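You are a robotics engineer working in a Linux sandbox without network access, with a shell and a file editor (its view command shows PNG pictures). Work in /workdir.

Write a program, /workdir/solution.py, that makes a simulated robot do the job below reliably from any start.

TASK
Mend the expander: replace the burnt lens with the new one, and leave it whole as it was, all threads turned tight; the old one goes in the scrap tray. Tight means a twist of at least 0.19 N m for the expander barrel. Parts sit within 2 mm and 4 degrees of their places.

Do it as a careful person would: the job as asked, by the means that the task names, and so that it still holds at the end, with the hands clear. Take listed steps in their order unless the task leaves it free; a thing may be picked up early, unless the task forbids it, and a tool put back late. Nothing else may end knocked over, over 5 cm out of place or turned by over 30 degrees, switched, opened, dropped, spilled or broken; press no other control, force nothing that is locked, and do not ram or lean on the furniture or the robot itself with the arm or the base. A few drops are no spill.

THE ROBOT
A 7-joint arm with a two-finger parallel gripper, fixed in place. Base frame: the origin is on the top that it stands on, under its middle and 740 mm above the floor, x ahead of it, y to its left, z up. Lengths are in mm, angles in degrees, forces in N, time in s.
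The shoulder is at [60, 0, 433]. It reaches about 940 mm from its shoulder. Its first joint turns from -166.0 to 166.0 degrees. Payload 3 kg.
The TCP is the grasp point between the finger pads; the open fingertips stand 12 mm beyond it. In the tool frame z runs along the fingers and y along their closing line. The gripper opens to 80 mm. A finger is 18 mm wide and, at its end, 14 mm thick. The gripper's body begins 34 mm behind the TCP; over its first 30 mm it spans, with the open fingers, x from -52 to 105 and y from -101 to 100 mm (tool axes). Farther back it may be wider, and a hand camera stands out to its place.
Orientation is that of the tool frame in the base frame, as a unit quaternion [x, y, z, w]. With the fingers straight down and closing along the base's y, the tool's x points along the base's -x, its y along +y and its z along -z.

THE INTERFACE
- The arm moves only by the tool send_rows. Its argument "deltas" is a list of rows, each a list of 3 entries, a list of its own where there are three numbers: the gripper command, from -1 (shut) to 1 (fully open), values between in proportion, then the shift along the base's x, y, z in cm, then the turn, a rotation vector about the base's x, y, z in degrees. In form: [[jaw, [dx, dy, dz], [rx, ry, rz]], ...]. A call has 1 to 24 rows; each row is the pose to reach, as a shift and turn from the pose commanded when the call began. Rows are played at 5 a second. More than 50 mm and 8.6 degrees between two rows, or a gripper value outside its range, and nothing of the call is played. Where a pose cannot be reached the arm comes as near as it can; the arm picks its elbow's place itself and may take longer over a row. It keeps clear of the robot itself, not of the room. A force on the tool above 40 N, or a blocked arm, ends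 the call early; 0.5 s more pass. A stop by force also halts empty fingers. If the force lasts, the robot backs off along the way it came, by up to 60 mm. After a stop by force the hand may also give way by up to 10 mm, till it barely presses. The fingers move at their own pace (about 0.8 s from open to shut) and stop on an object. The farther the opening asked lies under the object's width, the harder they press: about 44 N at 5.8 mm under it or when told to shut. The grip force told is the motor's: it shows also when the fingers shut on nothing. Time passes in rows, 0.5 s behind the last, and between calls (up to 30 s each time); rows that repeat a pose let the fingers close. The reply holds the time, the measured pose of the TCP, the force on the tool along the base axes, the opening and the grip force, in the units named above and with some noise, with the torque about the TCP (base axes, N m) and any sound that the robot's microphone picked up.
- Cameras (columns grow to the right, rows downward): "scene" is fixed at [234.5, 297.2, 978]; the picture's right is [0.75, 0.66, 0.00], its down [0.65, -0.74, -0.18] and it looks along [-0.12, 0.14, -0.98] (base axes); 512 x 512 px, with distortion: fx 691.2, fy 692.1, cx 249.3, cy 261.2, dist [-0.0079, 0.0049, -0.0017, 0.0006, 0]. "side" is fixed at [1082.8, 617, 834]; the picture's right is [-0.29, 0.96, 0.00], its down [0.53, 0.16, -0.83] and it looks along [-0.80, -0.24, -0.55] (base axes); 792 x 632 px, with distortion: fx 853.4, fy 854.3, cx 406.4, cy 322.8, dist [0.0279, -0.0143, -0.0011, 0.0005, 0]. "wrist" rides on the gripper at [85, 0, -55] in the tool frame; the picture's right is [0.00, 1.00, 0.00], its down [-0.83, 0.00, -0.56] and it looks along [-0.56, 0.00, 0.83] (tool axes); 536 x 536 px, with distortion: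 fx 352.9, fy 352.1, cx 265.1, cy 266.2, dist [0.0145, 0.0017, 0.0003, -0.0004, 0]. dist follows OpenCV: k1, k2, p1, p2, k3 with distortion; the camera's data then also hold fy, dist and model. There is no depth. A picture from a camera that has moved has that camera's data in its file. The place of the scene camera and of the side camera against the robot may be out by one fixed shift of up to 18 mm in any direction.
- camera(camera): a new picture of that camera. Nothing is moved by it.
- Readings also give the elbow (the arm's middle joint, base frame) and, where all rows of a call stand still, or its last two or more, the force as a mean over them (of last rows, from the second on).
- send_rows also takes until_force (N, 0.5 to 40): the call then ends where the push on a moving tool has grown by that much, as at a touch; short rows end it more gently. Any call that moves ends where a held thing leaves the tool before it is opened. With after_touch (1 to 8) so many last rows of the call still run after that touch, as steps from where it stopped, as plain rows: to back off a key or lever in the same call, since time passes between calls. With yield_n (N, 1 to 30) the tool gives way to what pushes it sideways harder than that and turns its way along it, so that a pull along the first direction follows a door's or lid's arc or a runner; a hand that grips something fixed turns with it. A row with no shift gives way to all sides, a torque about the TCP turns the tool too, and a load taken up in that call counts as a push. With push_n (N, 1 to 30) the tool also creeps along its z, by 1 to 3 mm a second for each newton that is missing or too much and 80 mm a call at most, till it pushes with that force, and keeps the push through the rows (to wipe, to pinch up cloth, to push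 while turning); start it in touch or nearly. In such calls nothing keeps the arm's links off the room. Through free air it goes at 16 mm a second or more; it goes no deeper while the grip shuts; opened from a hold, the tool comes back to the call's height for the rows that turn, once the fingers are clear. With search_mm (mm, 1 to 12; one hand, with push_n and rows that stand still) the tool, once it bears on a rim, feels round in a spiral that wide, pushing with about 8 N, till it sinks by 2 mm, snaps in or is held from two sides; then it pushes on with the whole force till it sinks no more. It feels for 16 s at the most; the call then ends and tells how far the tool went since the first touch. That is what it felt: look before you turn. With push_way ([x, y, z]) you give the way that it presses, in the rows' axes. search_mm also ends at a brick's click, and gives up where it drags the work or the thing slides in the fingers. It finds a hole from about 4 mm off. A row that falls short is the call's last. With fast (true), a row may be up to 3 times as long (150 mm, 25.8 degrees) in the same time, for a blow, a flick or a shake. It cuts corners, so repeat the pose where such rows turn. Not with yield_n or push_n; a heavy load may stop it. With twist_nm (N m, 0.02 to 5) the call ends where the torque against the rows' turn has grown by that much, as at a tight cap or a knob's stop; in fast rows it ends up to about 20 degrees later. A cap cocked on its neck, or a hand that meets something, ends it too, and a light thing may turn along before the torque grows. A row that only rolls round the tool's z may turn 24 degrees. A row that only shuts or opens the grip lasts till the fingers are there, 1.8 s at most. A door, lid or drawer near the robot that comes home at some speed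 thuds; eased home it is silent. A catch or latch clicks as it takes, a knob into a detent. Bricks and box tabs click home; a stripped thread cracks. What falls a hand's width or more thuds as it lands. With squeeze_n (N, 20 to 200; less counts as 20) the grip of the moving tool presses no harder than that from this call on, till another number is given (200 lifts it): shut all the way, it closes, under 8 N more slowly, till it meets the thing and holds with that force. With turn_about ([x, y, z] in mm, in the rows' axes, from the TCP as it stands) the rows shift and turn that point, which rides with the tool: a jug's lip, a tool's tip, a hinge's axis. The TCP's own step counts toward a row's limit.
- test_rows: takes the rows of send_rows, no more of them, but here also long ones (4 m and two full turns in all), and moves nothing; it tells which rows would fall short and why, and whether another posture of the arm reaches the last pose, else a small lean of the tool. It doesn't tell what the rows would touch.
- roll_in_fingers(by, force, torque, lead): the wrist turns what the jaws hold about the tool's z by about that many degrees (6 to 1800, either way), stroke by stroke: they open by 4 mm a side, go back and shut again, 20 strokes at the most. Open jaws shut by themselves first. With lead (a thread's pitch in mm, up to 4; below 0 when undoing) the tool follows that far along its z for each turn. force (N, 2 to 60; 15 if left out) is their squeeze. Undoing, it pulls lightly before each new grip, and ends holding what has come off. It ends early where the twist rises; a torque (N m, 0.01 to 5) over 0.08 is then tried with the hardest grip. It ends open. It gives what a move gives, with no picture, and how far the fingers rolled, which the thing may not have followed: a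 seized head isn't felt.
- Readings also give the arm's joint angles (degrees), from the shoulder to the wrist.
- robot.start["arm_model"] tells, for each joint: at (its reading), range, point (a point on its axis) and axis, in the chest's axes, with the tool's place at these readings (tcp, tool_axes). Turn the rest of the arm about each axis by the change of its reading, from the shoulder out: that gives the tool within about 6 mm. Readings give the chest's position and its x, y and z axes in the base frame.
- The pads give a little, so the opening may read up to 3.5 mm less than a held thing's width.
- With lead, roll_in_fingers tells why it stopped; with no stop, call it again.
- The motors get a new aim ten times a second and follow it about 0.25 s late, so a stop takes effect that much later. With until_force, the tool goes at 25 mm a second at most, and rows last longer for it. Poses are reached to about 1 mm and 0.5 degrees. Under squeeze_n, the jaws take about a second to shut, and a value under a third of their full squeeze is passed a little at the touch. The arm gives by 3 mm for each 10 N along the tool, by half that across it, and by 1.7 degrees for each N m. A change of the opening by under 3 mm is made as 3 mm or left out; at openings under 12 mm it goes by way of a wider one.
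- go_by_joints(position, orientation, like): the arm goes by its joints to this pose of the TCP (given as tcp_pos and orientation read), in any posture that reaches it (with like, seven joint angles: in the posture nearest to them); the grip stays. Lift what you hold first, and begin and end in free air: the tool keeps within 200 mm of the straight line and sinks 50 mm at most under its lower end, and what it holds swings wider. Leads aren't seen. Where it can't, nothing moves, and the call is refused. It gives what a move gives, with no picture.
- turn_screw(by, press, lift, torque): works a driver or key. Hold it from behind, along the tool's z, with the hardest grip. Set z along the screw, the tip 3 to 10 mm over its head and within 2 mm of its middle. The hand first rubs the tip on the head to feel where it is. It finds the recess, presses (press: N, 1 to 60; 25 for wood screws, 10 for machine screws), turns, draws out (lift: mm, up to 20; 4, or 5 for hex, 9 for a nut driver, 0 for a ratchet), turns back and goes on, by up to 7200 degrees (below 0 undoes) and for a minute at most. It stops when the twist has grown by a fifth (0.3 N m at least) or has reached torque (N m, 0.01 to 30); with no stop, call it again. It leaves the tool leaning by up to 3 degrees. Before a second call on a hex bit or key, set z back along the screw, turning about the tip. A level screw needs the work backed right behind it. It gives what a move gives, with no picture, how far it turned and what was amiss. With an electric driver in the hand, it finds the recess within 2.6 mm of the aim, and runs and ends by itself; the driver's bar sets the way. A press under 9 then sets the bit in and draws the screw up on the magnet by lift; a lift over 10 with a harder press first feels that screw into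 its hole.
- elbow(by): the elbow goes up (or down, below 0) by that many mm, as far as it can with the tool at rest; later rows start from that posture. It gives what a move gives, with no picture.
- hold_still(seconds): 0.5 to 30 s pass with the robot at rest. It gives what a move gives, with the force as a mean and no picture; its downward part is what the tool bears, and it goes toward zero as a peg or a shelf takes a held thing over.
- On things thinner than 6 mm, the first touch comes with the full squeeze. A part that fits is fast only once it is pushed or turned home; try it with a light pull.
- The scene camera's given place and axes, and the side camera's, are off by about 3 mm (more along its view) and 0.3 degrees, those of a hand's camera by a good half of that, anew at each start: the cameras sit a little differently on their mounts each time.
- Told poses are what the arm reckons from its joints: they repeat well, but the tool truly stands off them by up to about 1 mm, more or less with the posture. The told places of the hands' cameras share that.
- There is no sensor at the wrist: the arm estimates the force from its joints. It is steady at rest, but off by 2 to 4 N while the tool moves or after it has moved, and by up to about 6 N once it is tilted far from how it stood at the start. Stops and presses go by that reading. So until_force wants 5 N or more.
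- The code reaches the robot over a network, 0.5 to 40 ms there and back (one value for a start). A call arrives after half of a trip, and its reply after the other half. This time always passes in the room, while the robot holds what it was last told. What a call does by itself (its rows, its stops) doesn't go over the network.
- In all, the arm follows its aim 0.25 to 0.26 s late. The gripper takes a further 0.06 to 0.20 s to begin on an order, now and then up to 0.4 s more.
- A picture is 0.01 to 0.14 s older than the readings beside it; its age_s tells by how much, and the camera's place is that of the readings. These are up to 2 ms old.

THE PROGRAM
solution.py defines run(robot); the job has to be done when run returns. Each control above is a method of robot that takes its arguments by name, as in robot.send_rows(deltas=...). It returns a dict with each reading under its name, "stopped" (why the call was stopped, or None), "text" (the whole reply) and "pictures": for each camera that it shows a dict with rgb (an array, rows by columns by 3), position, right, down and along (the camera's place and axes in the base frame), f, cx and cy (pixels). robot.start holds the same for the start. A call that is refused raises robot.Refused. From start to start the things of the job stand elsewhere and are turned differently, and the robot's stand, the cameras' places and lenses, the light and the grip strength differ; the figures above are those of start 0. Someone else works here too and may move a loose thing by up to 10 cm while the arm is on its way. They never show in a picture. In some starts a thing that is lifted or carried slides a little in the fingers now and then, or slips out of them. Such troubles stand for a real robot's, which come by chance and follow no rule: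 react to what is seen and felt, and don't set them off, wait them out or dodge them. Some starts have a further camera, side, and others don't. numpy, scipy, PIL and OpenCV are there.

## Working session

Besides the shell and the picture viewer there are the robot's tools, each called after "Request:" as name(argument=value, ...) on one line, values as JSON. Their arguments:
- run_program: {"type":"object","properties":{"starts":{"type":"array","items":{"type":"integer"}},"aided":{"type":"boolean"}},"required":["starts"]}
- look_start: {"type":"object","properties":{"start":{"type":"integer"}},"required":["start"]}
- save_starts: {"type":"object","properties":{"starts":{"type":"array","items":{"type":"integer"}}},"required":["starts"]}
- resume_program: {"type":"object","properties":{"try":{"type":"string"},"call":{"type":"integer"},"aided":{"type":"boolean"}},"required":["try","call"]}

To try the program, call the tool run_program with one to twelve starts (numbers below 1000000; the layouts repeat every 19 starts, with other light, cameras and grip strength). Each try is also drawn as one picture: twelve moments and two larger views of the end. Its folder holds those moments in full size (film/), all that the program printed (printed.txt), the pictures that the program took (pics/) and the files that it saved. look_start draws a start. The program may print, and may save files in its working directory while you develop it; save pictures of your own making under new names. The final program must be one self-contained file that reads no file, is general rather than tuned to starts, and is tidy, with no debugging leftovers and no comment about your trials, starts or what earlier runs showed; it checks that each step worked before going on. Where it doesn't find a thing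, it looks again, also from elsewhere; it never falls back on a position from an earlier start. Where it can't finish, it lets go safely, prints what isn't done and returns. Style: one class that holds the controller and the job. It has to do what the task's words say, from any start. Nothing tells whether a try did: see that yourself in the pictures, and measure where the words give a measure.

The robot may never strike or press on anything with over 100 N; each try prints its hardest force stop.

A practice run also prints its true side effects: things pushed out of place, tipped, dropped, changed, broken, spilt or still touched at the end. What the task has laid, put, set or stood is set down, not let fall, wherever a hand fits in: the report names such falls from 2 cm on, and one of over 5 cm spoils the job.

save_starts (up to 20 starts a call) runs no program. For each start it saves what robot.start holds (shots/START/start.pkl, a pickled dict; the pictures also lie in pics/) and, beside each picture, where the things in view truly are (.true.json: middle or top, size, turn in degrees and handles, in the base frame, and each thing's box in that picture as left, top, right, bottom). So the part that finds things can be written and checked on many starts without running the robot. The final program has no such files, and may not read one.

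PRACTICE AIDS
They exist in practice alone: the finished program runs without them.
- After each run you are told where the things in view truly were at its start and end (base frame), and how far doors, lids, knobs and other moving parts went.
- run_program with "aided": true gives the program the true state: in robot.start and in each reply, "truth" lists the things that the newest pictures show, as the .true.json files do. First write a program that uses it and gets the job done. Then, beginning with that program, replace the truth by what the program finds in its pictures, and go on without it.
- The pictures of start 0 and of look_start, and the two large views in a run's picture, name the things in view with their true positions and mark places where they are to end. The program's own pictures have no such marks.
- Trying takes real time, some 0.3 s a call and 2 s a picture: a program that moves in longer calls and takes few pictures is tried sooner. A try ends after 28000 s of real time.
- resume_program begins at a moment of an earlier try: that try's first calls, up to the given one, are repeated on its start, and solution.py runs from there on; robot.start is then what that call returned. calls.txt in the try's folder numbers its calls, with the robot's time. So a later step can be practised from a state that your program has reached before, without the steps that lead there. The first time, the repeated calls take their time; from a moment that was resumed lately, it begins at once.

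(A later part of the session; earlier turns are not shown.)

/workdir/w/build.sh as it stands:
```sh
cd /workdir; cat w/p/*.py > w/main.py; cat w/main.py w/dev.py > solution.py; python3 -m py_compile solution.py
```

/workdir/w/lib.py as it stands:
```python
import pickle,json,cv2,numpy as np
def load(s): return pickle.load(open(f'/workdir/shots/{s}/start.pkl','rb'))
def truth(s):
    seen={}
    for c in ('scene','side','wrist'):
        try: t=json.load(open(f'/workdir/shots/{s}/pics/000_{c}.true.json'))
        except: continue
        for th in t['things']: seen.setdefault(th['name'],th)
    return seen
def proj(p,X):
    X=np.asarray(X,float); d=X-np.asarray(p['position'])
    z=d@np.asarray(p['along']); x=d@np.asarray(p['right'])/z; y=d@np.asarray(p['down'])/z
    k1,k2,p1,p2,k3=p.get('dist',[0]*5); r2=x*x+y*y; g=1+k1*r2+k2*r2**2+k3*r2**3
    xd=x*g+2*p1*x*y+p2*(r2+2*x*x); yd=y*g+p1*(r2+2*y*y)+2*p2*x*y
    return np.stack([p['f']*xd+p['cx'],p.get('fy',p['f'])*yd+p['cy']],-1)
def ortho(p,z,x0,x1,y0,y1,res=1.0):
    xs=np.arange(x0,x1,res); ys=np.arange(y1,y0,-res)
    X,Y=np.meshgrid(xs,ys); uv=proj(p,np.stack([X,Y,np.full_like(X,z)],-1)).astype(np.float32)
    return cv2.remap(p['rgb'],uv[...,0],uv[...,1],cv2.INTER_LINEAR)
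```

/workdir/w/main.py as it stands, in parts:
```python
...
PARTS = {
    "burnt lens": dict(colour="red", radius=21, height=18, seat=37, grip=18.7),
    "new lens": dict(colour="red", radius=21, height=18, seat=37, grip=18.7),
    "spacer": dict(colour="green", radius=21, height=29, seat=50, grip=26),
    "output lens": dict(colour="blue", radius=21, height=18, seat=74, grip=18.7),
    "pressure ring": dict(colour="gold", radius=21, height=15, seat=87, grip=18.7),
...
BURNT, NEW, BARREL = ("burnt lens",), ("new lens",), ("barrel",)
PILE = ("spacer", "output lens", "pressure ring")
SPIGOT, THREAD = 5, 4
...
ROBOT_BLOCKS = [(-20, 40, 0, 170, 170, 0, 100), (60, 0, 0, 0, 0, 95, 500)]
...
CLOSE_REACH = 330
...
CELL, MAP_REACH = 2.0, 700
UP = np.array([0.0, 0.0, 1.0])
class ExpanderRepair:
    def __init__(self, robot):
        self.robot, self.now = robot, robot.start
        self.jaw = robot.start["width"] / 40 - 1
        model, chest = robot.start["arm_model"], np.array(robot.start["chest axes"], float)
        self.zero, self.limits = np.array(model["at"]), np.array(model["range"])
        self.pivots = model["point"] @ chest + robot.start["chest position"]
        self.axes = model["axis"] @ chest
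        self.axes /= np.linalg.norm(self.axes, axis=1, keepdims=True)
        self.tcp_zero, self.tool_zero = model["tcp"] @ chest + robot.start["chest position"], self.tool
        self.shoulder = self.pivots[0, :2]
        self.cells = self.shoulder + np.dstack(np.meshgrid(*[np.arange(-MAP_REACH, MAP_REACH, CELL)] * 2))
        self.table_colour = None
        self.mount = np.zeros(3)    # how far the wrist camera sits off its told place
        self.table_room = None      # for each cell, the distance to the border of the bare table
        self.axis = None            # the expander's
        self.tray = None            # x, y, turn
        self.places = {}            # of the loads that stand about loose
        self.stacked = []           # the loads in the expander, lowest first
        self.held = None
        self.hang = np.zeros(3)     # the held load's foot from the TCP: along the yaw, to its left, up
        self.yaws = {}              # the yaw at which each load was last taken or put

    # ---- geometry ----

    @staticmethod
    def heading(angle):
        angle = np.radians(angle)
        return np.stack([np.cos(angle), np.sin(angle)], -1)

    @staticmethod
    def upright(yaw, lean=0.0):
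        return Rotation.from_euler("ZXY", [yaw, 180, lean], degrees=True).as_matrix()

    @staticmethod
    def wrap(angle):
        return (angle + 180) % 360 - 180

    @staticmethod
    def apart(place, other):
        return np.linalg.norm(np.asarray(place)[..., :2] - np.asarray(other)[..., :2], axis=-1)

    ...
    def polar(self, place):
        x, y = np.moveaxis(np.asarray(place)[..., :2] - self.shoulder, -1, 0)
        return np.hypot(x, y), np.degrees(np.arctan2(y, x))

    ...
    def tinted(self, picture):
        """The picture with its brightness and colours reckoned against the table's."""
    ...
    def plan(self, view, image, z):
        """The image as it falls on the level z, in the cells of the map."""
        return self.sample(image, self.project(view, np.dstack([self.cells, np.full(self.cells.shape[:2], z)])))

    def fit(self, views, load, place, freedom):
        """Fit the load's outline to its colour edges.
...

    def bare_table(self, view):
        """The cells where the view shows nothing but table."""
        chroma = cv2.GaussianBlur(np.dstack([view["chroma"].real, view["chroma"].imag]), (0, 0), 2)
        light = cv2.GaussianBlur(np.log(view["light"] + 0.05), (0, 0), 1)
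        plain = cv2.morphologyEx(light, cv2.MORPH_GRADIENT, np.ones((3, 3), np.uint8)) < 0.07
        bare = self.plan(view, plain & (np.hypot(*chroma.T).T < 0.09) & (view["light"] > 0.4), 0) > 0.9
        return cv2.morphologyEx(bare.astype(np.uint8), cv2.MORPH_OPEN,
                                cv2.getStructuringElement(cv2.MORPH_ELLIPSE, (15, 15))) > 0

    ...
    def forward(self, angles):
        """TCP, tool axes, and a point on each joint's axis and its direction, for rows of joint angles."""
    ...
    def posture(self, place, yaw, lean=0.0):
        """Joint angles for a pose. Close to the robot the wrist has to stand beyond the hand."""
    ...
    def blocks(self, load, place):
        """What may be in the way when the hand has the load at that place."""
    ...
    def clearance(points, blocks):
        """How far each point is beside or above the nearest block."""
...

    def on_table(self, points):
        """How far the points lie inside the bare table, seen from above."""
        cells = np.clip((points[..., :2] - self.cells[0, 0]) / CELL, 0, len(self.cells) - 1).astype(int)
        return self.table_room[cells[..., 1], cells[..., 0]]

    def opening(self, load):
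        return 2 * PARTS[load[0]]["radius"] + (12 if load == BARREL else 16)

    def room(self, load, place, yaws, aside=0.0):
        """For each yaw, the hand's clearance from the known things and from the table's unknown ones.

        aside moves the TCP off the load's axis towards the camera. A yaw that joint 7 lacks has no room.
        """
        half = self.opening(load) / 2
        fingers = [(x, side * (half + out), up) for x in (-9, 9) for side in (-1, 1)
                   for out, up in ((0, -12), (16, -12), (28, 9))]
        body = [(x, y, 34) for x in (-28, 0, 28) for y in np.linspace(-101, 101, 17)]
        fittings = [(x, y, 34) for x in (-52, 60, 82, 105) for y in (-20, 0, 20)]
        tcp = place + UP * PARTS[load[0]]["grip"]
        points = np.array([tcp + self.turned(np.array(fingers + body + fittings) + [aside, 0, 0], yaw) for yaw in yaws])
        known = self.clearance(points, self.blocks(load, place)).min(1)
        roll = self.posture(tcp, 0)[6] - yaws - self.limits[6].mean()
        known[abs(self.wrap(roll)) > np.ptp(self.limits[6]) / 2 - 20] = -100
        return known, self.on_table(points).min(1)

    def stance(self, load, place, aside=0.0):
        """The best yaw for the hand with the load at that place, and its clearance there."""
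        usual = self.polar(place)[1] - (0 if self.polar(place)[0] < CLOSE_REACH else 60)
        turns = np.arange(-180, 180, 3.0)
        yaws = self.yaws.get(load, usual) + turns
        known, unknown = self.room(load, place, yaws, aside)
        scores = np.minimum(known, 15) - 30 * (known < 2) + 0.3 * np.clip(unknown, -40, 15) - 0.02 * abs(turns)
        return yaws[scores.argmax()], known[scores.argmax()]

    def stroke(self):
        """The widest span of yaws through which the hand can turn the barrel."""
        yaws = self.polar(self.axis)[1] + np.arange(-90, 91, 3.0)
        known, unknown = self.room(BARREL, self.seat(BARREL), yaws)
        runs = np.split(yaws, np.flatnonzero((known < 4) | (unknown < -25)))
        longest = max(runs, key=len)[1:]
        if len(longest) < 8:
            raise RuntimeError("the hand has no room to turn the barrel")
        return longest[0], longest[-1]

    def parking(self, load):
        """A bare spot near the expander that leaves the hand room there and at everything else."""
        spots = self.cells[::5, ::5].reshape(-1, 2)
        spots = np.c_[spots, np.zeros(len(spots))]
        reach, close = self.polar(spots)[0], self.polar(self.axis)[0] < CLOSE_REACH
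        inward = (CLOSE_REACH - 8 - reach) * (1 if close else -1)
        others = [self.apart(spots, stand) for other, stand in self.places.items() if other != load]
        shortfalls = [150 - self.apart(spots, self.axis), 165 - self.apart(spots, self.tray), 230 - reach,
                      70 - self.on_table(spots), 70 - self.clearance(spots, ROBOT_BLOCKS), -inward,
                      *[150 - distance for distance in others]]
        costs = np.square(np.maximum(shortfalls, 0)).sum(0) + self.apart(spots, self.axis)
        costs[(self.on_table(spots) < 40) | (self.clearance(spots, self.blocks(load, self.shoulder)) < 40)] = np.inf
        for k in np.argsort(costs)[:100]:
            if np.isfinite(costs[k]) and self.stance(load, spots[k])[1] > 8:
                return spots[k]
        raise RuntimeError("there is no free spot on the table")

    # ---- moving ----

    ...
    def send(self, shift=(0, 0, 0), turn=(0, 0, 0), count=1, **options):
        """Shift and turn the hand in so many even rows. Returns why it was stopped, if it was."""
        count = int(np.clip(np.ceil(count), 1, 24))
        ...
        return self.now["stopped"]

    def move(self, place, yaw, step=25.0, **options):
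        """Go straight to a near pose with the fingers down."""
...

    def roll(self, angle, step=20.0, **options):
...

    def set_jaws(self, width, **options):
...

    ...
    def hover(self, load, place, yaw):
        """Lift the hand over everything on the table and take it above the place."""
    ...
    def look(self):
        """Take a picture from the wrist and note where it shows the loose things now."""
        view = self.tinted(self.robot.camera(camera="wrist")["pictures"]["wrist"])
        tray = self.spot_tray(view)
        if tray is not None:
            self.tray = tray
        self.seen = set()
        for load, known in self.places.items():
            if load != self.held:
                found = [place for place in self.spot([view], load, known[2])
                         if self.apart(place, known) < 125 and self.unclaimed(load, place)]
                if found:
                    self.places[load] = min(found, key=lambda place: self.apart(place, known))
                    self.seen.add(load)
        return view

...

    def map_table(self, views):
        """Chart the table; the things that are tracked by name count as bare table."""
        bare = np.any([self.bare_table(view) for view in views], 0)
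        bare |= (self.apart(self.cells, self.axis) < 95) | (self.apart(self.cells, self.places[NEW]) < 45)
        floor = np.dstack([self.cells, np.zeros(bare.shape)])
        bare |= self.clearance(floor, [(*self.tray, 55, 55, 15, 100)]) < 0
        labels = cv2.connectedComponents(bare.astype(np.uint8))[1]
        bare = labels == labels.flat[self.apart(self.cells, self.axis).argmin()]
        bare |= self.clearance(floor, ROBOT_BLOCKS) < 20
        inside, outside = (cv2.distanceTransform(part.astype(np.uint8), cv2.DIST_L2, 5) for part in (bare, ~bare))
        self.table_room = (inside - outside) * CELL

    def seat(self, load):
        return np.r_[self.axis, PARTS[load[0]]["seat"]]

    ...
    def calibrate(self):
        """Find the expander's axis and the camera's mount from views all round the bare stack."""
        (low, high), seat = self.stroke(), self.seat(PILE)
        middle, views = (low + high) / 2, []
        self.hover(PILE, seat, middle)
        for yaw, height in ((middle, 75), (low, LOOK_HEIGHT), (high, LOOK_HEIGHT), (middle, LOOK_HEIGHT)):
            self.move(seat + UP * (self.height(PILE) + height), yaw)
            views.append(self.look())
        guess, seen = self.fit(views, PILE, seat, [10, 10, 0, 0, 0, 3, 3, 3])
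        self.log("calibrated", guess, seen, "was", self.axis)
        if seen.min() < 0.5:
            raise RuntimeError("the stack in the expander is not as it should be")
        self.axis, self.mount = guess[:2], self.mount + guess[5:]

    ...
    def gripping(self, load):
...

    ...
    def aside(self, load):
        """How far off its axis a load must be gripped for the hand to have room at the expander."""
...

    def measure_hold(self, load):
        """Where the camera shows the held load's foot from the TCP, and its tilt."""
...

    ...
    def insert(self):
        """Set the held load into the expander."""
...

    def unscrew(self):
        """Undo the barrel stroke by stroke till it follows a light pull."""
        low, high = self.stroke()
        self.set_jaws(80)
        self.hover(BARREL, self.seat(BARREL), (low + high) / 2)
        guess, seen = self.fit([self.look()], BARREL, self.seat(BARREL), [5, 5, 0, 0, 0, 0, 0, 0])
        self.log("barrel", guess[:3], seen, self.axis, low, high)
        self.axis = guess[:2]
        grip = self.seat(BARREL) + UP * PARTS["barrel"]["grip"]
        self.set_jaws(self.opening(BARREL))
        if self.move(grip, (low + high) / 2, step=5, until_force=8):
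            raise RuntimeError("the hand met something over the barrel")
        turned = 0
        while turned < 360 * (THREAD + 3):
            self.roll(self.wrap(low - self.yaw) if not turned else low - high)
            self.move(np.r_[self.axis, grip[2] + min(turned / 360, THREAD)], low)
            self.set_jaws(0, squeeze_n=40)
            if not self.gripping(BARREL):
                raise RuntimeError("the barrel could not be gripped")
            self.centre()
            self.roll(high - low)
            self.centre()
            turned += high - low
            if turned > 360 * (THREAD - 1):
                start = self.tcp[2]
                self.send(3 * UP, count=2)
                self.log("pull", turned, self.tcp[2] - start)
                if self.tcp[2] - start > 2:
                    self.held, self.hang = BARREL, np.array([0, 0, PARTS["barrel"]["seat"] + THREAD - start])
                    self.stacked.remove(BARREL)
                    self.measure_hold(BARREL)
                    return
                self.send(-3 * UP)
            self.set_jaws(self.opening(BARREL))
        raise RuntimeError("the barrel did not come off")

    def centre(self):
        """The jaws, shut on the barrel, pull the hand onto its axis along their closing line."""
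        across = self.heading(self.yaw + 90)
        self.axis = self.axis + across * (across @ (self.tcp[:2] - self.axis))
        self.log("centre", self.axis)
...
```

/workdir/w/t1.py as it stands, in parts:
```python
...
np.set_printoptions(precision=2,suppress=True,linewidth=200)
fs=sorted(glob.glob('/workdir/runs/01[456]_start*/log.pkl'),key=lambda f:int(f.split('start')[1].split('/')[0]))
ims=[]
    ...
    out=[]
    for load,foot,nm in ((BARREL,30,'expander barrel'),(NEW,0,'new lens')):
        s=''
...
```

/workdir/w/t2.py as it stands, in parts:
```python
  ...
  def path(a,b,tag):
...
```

```bash
cd /workdir; cat > w/ed.py <<'E'
def rep(f,a,b):
    p=f'/workdir/w/p/{f}.py'; s=open(p).read()
    assert s.count(a)==1,(f,s.count(a),a[:60]); open(p,'w').write(s.replace(a,b))
def fn(f,name,new):
    """replace a method"""
    import re
    p=f'/workdir/w/p/{f}.py'; s=open(p).read()
    m=re.search(r'(    @\w+\n)?    def '+name+r'\(.*?\n\n(?=    def |    @|    # ----|\ndef |\Z)',s,re.S); assert m,name
    open(p,'w').write(s[:m.start()]+new+s[m.end():])
E
cat > w/e.py <<'E'
from ed import *
fn('5move','travel','''    def swing(self, goal, splits=3):
        """Go by the joints to these angles; a way that is refused is tried again in halves."""
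        tcp, tool, _, _ = self.forward(goal[None])
        try:
            self.now = self.robot.go_by_joints(position=tcp[0].tolist(), like=goal.tolist(),
                                               orientation=Rotation.from_matrix(tool[0]).as_quat().tolist())
        except self.robot.Refused:
            if not splits:
                raise
            self.swing((goal + self.now["joint angles"]) / 2, splits - 1)
            self.swing(goal, splits - 1)

    def travel(self, place, yaw, lean=0.0):
        """Go through free air. Where the wrist changes sides, a waypoint keeps the hand on its way."""
        goal = self.posture(place, yaw, lean)
        if abs(goal[4] - self.now["joint angles"][4]) > 80:
            halfway = (goal + self.now["joint angles"]) / 2
            halfway[0] += self.polar((place + self.tcp) / 2)[1] - self.polar(self.forward(halfway[None])[0][0])[1]
            self.swing(halfway)
        self.swing(goal)

''')
rep('4room','''        return yaws[scores.argmax()], known[scores.argmax()]
''','''        best = scores.argmax()
        return yaws[best], known[best], unknown[best]
''')
rep('4room','and its clearance there','and its two clearances there')
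rep('4room','''        for k in np.argsort(costs)[:100]:
            if np.isfinite(costs[k]) and self.stance(load, spots[k])[1] > 8:
                return spots[k]
''','''        for k in np.argsort(costs)[:150]:
            if np.isfinite(costs[k]) and min(self.stance(load, spots[k])[1:]) > 10:
                return spots[k]
''')
fn('7job','unscrew','''    def unscrew(self):
        """Undo the barrel stroke by stroke till it follows a light pull."""
        low, high = self.stroke()
        self.set_jaws(80)
        self.hover(BARREL, self.seat(BARREL), (low + high) / 2)
        guess, seen = self.fit([self.look()], BARREL, self.seat(BARREL), [5, 5, 0, 0, 0, 0, 0, 0])
        self.log("barrel", guess[:3], seen, self.axis, low, high)
        self.axis = guess[:2]
        grip = self.seat(BARREL) + UP * PARTS["barrel"]["grip"]
        self.set_jaws(self.opening(BARREL))
        if self.move(grip, (low + high) / 2, step=5, until_force=8):
            raise RuntimeError("the hand met something over the barrel")
        self.roll((low - high) / 2)
        turned, centres = 0, []
        while turned < 360 * (THREAD + 3):
            self.move(np.r_[self.axis, grip[2] + min(turned / 360, THREAD)], low)
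            self.set_jaws(0, squeeze_n=40)
            if not self.gripping(BARREL):
                raise RuntimeError("the barrel could not be gripped")
            start = self.tcp
            self.roll(high - low)
            turned += high - low
            if turned < 360 * (THREAD - 1):
                # the hand, shut on the barrel, has gone round the expander's true axis
                spin = np.exp(1j * np.radians(high - low))
                centres.append((complex(*self.tcp[:2]) - spin * complex(*start[:2])) / (1 - spin))
                centre = np.mean(centres[len(centres) // 2:])
                self.axis = np.array([centre.real, centre.imag])
                self.log("centre", centres[-1], self.axis)
            else:
                start = self.tcp
                stopped = self.send(7 * UP, count=5, until_force=9)
                self.log("pull", turned, self.tcp[2] - start[2], stopped)
                if not stopped and self.tcp[2] - start[2] > 4:
                    self.held, self.hang = BARREL, UP * (PARTS["barrel"]["seat"] + THREAD - start[2])
                    self.stacked.remove(BARREL)
                    self.measure_hold(BARREL)
                    return
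            self.set_jaws(self.opening(BARREL))
            self.roll(low - high)
        raise RuntimeError("the barrel did not come off")

''')
fn('7job','centre','')
rep('6find','self.axis, self.mount = guess[:2], self.mount + guess[5:]','self.mount = self.mount + guess[5:]')
rep('6find',"Find the expander's axis and the camera's mount from views all round the bare stack.","Find the camera's mount from views all round the bare stack.")
E
cd w; python3 e.py; sh build.sh; cd ..
cat > w/t4.py <<'E'
import sys,glob,time; sys.path.insert(0,'w')
from lib import *
exec(open('w/main.py').read())
np.set_printoptions(precision=0,suppress=True,linewidth=200)
fs=sorted(glob.glob('/workdir/runs/01[456]_start*/log.pkl'),key=lambda f:int(f.split('start')[1].split('/')[0]))[:19]
ims=[]
class R: pass
for f in fs:
    n=int(f.split('start')[1].split('/')[0]); L=pickle.load(open(f,'rb')); T={}
    for r in L:
        for t in r.get('truth',[]): T[t['name']]=t
    r=R(); r.start=load(n); e=ExpanderRepair(r)
    ps=[r['pictures']['wrist'] for r in L[:3]]
    e.table_colour=np.median([p['rgb'][40:330,140:400] for p in ps],(0,1,2)).astype(np.float32)
    vs=[e.tinted(p) for p in ps]
    e.axis=np.array(T['expander barrel']['centre'][:2]); e.places[NEW]=np.r_[T['new lens']['centre'][:2],0]; e.tray=[t for t in map(e.spot_tray,vs) if t is not None][-1]
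    e.stacked=[BURNT,PILE,BARREL]; e.map_table(vs)
    o=np.dstack([e.plan(vs[1],ps[1]['rgb'][...,k],0) for k in (2,1,0)]).astype(np.uint8); bare=e.table_room>0; o[~bare]=o[~bare]//2+np.array([100,0,0],np.uint8); o[bare&(o.sum(2)==0)]=150
    def px(p): return ((np.array(p)[...,:2]-e.cells[0,0])/CELL).astype(np.int32)
    def draw(ld,pl,col,aside=0):
        yaw,k,u=e.stance(ld,pl,aside); e.yaws[ld]=yaw
        pts=np.array([[-28,-101,0],[28,-101,0],[28,-20,0],[105,-20,0],[105,20,0],[28,20,0],[28,101,0],[-28,101,0],[-28,20,0],[-52,20,0],[-52,-20,0],[-28,-20,0]])
        cv2.polylines(o,[px(pl+e.turned(pts+[aside,0,0],yaw))],True,col,1); cv2.circle(o,tuple(px(pl)),int(PARTS[ld[0]]['radius']/CELL),col,1)
        return '%s r%d y%d k%d u%d'%(ld[0][:3],e.polar(pl)[0],e.wrap(yaw-e.polar(pl)[1]),k,u)
    t0=time.time(); out=[np.array(e.stroke())-e.polar(e.axis)[1]]
    try:
        e.stacked=[BURNT,PILE]; p=e.parking(BARREL); out.append(draw(BARREL,p,(0,0,0))); e.places[BARREL]=p
        out.append(draw(PILE,e.seat(PILE),(0,255,255)))
        e.stacked=[BURNT]; p=e.parking(PILE); out.append(draw(PILE,p,(0,160,0))); e.places[PILE]=p
        a=e.aside(BURNT); out.append(draw(BURNT,e.seat(BURNT),(255,255,255),a)+' a%d'%a); e.stacked=[]
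        out.append(draw(BURNT,np.r_[e.tray[:2],4],(255,0,255),a)); out.append(draw(NEW,e.places[NEW],(0,0,255),a))
    except RuntimeError as x: out.append(str(x))
    print(n,*out,'%.1f'%(time.time()-t0),sep=' | ')
    c=((np.array(T['expander barrel']['centre'][:2])-e.shoulder)*1.15+MAP_REACH)/CELL; c=c.astype(int)
    o=cv2.copyMakeBorder(o,200,200,200,200,0)[c[1]+40:c[1]+360,c[0]+40:c[0]+360][::-1].copy()
    cv2.putText(o,str(n),(5,18),0,0.55,(0,255,0),2); ims.append(o)
while len(ims)%5: ims.append(np.zeros_like(ims[0]))
cv2.imwrite('w/a.png',np.vstack([np.hstack(ims[i:i+5]) for i in range(0,len(ims),5)]))
E
python3 w/t4.py
```

```text
0 | [-87.  90.] | bar r313 y0 k15 u27 | spa r303 y0 k32 u120 | spa r269 y101 k14 u16 | bur r303 y0 k23 u120 a0 | bur r474 y123 k42 u15 | new r377 y-66 k15 u71 | 0.4
1 | [-87.  90.] | bar r273 y75 k23 u16 | spa r282 y0 k32 u89 | spa r234 y-122 k18 u18 | bur r282 y0 k18 u89 a0 | bur r460 y-65 k38 u12 | new r475 y-42 k27 u16 | 0.2
2 | [-87.  90.] | bar r326 y99 k69 u16 | spa r224 y0 k46 u47 | spa r340 y-64 k16 u71 | bur r224 y0 k25 u47 a0 | bur r439 y152 k17 u16 | new r203 y87 k7 u2 | 0.6
3 | [-87.  90.] | bar r351 y81 k45 u16 | spa r264 y0 k50 u16 | spa r353 y-112 k19 u12 | bur r264 y0 k37 u16 a0 | bur r389 y-76 k14 u15 | new r237 y117 k15 u17 | 1.8
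4 | [-87.  90.] | bar r273 y75 k23 u16 | spa r282 y0 k32 u59 | spa r364 y7 k21 u50 | bur r282 y0 k18 u59 a0 | bur r500 y147 k76 u14 | new r304 y-102 k10 u26 | 1.0
5 | [-42.  63.] | bar r366 y-60 k21 u105 | spa r275 y0 k10 u63 | spa r403 y-9 k14 u12 | bur r275 y15 k4 u67 a0 | bur r302 y50 k14 u9 | new r331 y-108 k10 u23 | 2.2
6 | [-87.  90.] | bar r234 y-138 k15 u15 | spa r282 y0 k34 u91 | spa r357 y-106 k13 u14 | bur r282 y0 k28 u91 a0 | bur r437 y0 k42 u44 | new r298 y-66 k15 u44 | 2.8
7 | [-87.  90.] | bar r333 y-114 k18 u12 | spa r240 y0 k32 u67 | spa r224 y116 k16 u16 | bur r240 y0 k22 u67 a0 | bur r379 y4 k17 u62 | new r287 y0 k19 u30 | 1.1
8 | [-87.  90.] | bar r269 y102 k15 u16 | spa r303 y6 k39 u15 | spa r414 y-136 k12 u13 | bur r303 y6 k37 u15 a0 | bur r447 y-10 k16 u21 | new r349 y-24 k10 u2 | 1.4
9 | [-87.  90.] | bar r338 y-153 k17 u12 | spa r304 y0 k32 u79 | spa r269 y101 k14 u13 | bur r304 y0 k17 u79 a0 | bur r467 y97 k40 u16 | new r383 y-39 k15 u37 | 0.9
10 | [-87.  90.] | bar r281 y111 k46 u15 | spa r224 y0 k51 u25 | spa r386 y82 k11 u20 | bur r224 y0 k51 u25 a0 | bur r431 y154 k17 u16 | new r318 y69 k9 u67 | 1.6
11 | [-87.  90.] | bar r273 y78 k21 u18 | spa r282 y0 k32 u38 | spa r233 y-131 k12 u12 | bur r282 y0 k18 u38 a0 | bur r447 y8 k45 u32 | new r372 y-117 k13 u9 | 0.4
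12 | [-87.   6.] | bar r452 y-99 k24 u18 | spa r342 y-60 k15 u110 | spa r325 y-39 k19 u16 | bur r342 y-60 k15 u110 a0 | bur r543 y-149 k42 u16 | new r349 y-66 k14 u6 | 0.1
13 | [-87.  90.] | bar r269 y75 k45 u16 | spa r225 y0 k32 u55 | there is no free spot on the table | 2.1
14 | [-87.  90.] | bar r273 y78 k21 u17 | spa r282 y0 k32 u102 | spa r234 y-5 k22 u16 | bur r282 y0 k18 u102 a0 | bur r425 y-69 k34 u17 | new r449 y-60 k42 u32 | 0.1
15 | [-87.   3.] | bar r252 y87 k29 u16 | spa r240 y-3 k10 u91 | spa r332 y-115 k15 u19 | bur r240 y-9 k2 u93 a5 | bur r408 y-8 k38 u30 | new r387 y-60 k28 u15 | 0.4
16 | [-87.  90.] | bar r273 y81 k19 u16 | spa r282 y0 k32 u86 | spa r228 y-126 k19 u14 | bur r282 y0 k19 u86 a0 | bur r454 y-9 k44 u8 | new r399 y-60 k38 u65 | 0.1
17 | [-87.  90.] | bar r241 y-6 k14 u12 | spa r282 y0 k32 u68 | spa r351 y7 k24 u18 | bur r282 y0 k25 u68 a0 | bur r466 y-27 k55 u16 | new r283 y-87 k10 u16 | 0.2
18 | [-87.  90.] | bar r325 y-108 k22 u12 | spa r240 y0 k32 u68 | spa r330 y7 k35 u56 | bur r240 y3 k15 u69 a0 | bur r441 y7 k85 u34 | new r222 y117 k15 u19 | 0.2
```

View /workdir/w/a.png

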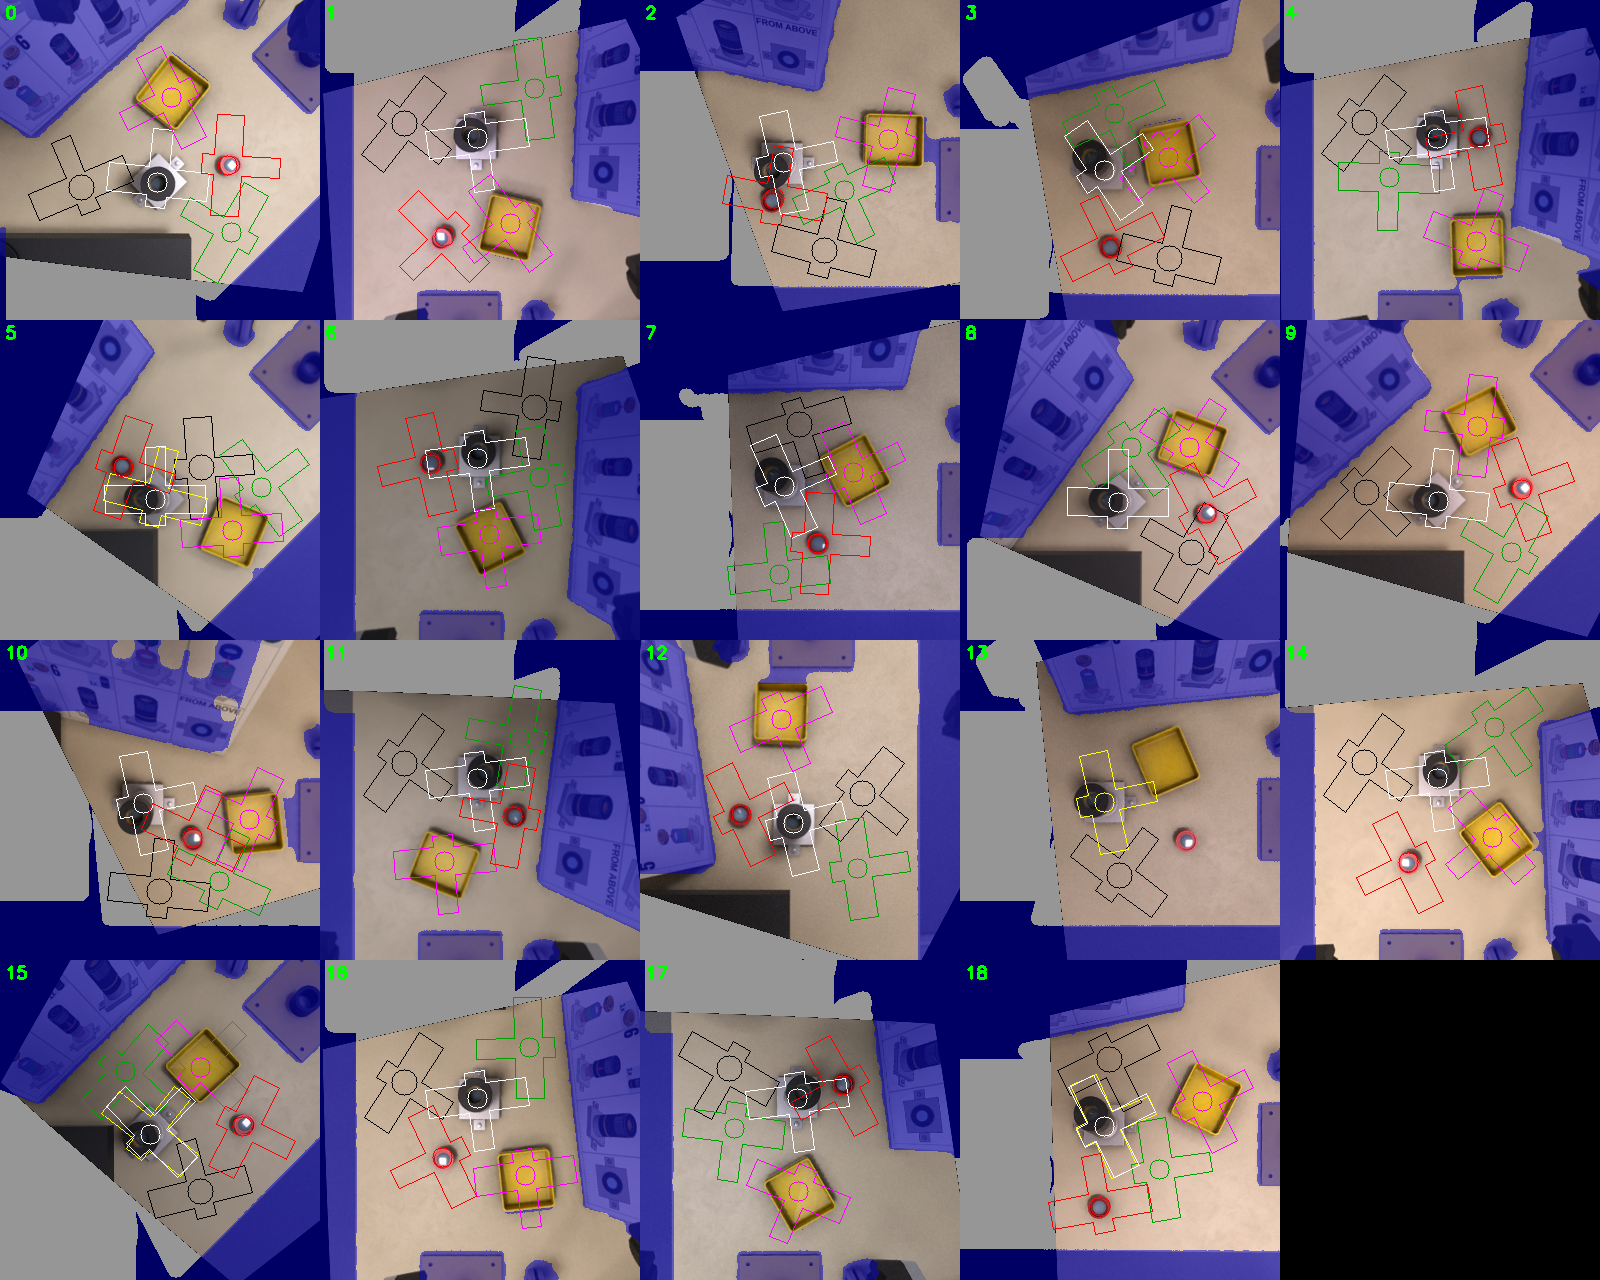

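```bash
cd /workdir; cat > w/e.py <<'E'
from ed import *
fn('2see','bare_table','''    def plain_ground(self, view):
        """The cells where the view shows bare table, and those where it shows the floor beyond its edge."""
        chroma = cv2.GaussianBlur(np.dstack([view["chroma"].real, view["chroma"].imag]), (0, 0), 2)
        light = cv2.GaussianBlur(np.log(view["light"] + 0.05), (0, 0), 1)
        plain = cv2.morphologyEx(light, cv2.MORPH_GRADIENT, np.ones((3, 3), np.uint8)) < 0.07
        beige = (np.linalg.norm(chroma, axis=2) < 0.09) & (view["light"] > 0.4)
        table, floor, rest = (self.plan(view, mask, 0) for mask in (plain & beige, plain & ~beige, ~plain | beige))
        table = self.depth(self.depth(table > 0.9) > 15) > -15
        floor = (floor > 0.9) & (self.depth(rest < 0.1) > 45)
        return table, self.depth(floor) > -60

''')
rep('1geo','''    @staticmethod
    def sections''','''    @staticmethod
    def depth(region):
        """For each cell of the map, how far it lies inside the region; below 0 outside."""
        inside, outside = (cv2.distanceTransform(part.astype(np.uint8), cv2.DIST_L2, 5) for part in (region, ~region))
        return np.clip(inside - outside, -MAP_REACH, MAP_REACH) * CELL

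    @staticmethod
    def sections''')
fn('6find','map_table','''    def map_table(self, views):
        """Chart the table; the things that are tracked by name count as bare table."""
        bare, floor = np.any([self.plain_ground(view) for view in views], 0)
        ground = np.dstack([self.cells, np.zeros(bare.shape)])
        tracked = [(*self.axis, 0, 0, 0, 95, 100), (*self.places[NEW][:2], 0, 0, 0, 45, 100),
                   (*self.tray, 55, 55, 15, 100)]
        bare |= self.clearance(ground, tracked) < 0
        labels = cv2.connectedComponents(bare.astype(np.uint8))[1]
        bare = labels == labels.flat[self.apart(self.cells, self.axis).argmin()]
        self.table_map = self.depth(bare)
        self.air_map = self.depth(bare | floor | (self.clearance(ground, ROBOT_BLOCKS) < 30))

''')
rep('0head','''        self.table_room = None      # for each cell, the distance to the border of the bare table
''','''        self.table_map = None       # for each cell, how far it lies inside the bare table
        self.air_map = None         # and how far it lies from the things that are not tracked
''')
fn('4room','on_table','''    def read(self, chart, points):
        """What a map holds under these points."""
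        cells = np.clip((points[..., :2] - self.cells[0, 0]) / CELL, 0, len(self.cells) - 1).astype(int)
        return chart[cells[..., 1], cells[..., 0]]

''')
rep('4room','self.on_table(points).min(1)','self.read(self.air_map, points).min(1)')
fn('4room','stroke','''    def stroke(self):
        """The widest span of yaws, up to half a turn, through which the hand can turn the barrel."""
        tcp = self.seat(BARREL) + UP * PARTS["barrel"]["grip"]
        yaws = self.posture(tcp, 0)[6] - self.limits[6].mean() + np.arange(-180, 180, 3.0)
        known, unknown = self.room(BARREL, self.seat(BARREL), yaws)
        span = max(np.split(yaws, np.flatnonzero((known < 4) | (unknown < -20))), key=len)[1:]
        if len(span) < 10:
            raise RuntimeError("the hand has no room to turn the barrel")
        half = min(np.ptp(span) / 2, 90)
        return span.mean() - half, span.mean() + half

''')
fn('4room','parking','''    def parking(self, load):
        """A bare spot near the expander that leaves the hand room there and at everything else."""
        spots = self.cells[::6, ::6].reshape(-1, 2)
        spots = np.c_[spots, np.zeros(len(spots))]
        spots = spots[(self.read(self.table_map, spots) > 45)
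                      & (self.clearance(spots, self.blocks(load, self.shoulder)) > 40)]
        reach = self.polar(spots)[0]
        shortfalls = [140 - self.apart(spots, self.axis), 125 - self.apart(spots, self.tray), 235 - reach,
                      75 - self.read(self.table_map, spots), 110 - self.read(self.air_map, spots),
                      *[145 - self.apart(spots, stand) for stand in self.places.values()]]
        costs = np.square(np.maximum(shortfalls, 0)).sum(0) + 2 * self.apart(spots, self.axis)
        costs += 200 * ((reach < CLOSE_REACH) != (self.polar(self.axis)[0] < CLOSE_REACH))
        for spot in spots[np.argsort(costs)[:300]]:
            if min(self.stance(load, spot)[1:]) > 10:
                return spot
        raise RuntimeError("there is no free spot on the table")

''')
E
cd w; python3 e.py; sh build.sh; cd ..; sed -i 's/bare=e.table_room>0/bare=e.air_map>0/; s/out=\[np.array(e.stroke())-e.polar(e.axis)\[1\]\]/out=[e.wrap(np.array(e.stroke())-e.polar(e.axis)[1])]/' w/t4.py; python3 w/t4.py
```

```text
0 | [-83.  97.] | bar r316 y3 k16 u26 | spa r303 y0 k32 u120 | spa r249 y-10 k16 u71 | bur r303 y0 k16 u120 a0 | bur r474 y123 k42 u15 | new r377 y-60 k25 u71 | 0.3
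1 | [-84.  96.] | bar r320 y0 k16 u149 | spa r282 y0 k32 u89 | spa r224 y-132 k16 u25 | bur r282 y-27 k18 u90 a0 | bur r460 y-65 k38 u12 | new r475 y-42 k27 u16 | 0.3
2 | [-89.  91.] | bar r327 y0 k66 u126 | spa r224 y0 k46 u46 | spa r472 y-16 k20 u36 | bur r224 y0 k25 u46 a0 | bur r439 y140 k24 u15 | new r203 y87 k7 u98 | 0.2
3 | [-86.  94.] | bar r384 y-60 k37 u46 | spa r264 y0 k50 u16 | spa r533 y-70 k20 u11 | bur r264 y0 k46 u16 a0 | bur r389 y-136 k15 u16 | new r237 y0 k24 u148 | 0.2
4 | [-84.  96.] | bar r274 y-18 k17 u144 | spa r282 y0 k32 u59 | spa r412 y8 k22 u63 | bur r282 y12 k18 u60 a0 | bur r500 y147 k14 u14 | new r304 y-102 k10 u26 | 0.2
5 | [-43.  65.] | bar r397 y-60 k32 u75 | spa r275 y0 k10 u63 | spa r427 y-1 k16 u24 | bur r275 y15 k4 u67 a0 | bur r302 y47 k25 u35 | new r331 y-108 k10 u23 | 0.2
6 | [-84.  96.] | bar r240 y-123 k17 u18 | spa r282 y0 k32 u91 | spa r440 y-17 k16 u49 | bur r282 y0 k16 u91 a0 | bur r437 y-39 k18 u52 | new r298 y-66 k15 u188 | 0.2
7 | [-88.  92.] | bar r432 y-84 k66 u20 | spa r240 y0 k63 u86 | spa r505 y123 k20 u15 | bur r240 y0 k53 u86 a0 | bur r379 y-10 k19 u62 | new r287 y0 k15 u134 | 0.3
8 | [-83.  97.] | bar r231 y-18 k17 u60 | spa r303 y6 k39 u15 | spa r478 y7 k35 u25 | bur r303 y6 k39 u15 a0 | bur r447 y7 k45 u27 | new r349 y-111 k16 u94 | 0.2
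9 | [-83.  97.] | bar r249 y-12 k17 u83 | spa r304 y0 k38 u79 | spa r647 y-51 k35 u14 | bur r304 y0 k38 u79 a0 | bur r467 y97 k40 u16 | new r383 y-66 k15 u36 | 0.6
10 | [-89.  91.] | bar r272 y0 k58 u31 | spa r224 y0 k54 u25 | spa r434 y7 k24 u49 | bur r224 y0 k54 u25 a0 | bur r431 y151 k15 u14 | new r318 y0 k22 u70 | 0.1
11 | [-84.  96.] | bar r274 y-18 k17 u183 | spa r282 y0 k32 u38 | spa r411 y-39 k16 u103 | bur r282 y12 k18 u39 a0 | bur r447 y8 k17 u32 | new r372 y-117 k13 u9 | 0.1
12 | [135. -45.] | bar r361 y-60 k57 u136 | spa r342 y-60 k15 u110 | spa r473 y-53 k31 u80 | bur r342 y-60 k15 u110 a0 | bur r543 y-149 k28 u16 | new r349 y-66 k14 u6 | 0.2
13 | [-89.  91.] | bar r263 y0 k19 u103 | spa r225 y0 k32 u76 | spa r472 y7 k41 u32 | bur r225 y-30 k17 u76 a0 | bur r363 y-47 k22 u17 | new r382 y-84 k16 u44 | 0.2
14 | [-84.  96.] | bar r320 y0 k16 u181 | spa r282 y0 k32 u102 | spa r231 y0 k14 u23 | bur r282 y-27 k18 u102 a0 | bur r425 y-69 k34 u17 | new r449 y-60 k36 u32 | 0.2
15 | [-94.   5.] | bar r253 y-6 k17 u67 | spa r240 y-3 k10 u91 | spa r340 y-111 k15 u37 | bur r240 y-9 k2 u93 a5 | bur r408 y-8 k38 u30 | new r387 y-60 k18 u63 | 0.3
16 | [-84.  96.] | bar r236 y24 k15 u135 | spa r282 y0 k32 u86 | spa r514 y7 k61 u49 | bur r282 y0 k23 u86 a0 | bur r454 y-9 k44 u8 | new r399 y-60 k17 u65 | 0.2
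17 | [-84.  96.] | bar r274 y-18 k18 u215 | spa r282 y0 k32 u68 | spa r405 y7 k16 u80 | bur r282 y12 k18 u64 a0 | bur r466 y8 k38 u11 | new r283 y-87 k10 u16 | 0.2
18 | [-88.  92.] | bar r345 y-60 k33 u84 | spa r240 y0 k32 u91 | spa r367 y-24 k27 u11 | bur r240 y0 k32 u91 a0 | bur r441 y4 k29 u29 | new r222 y0 k29 u85 | 0.1
```

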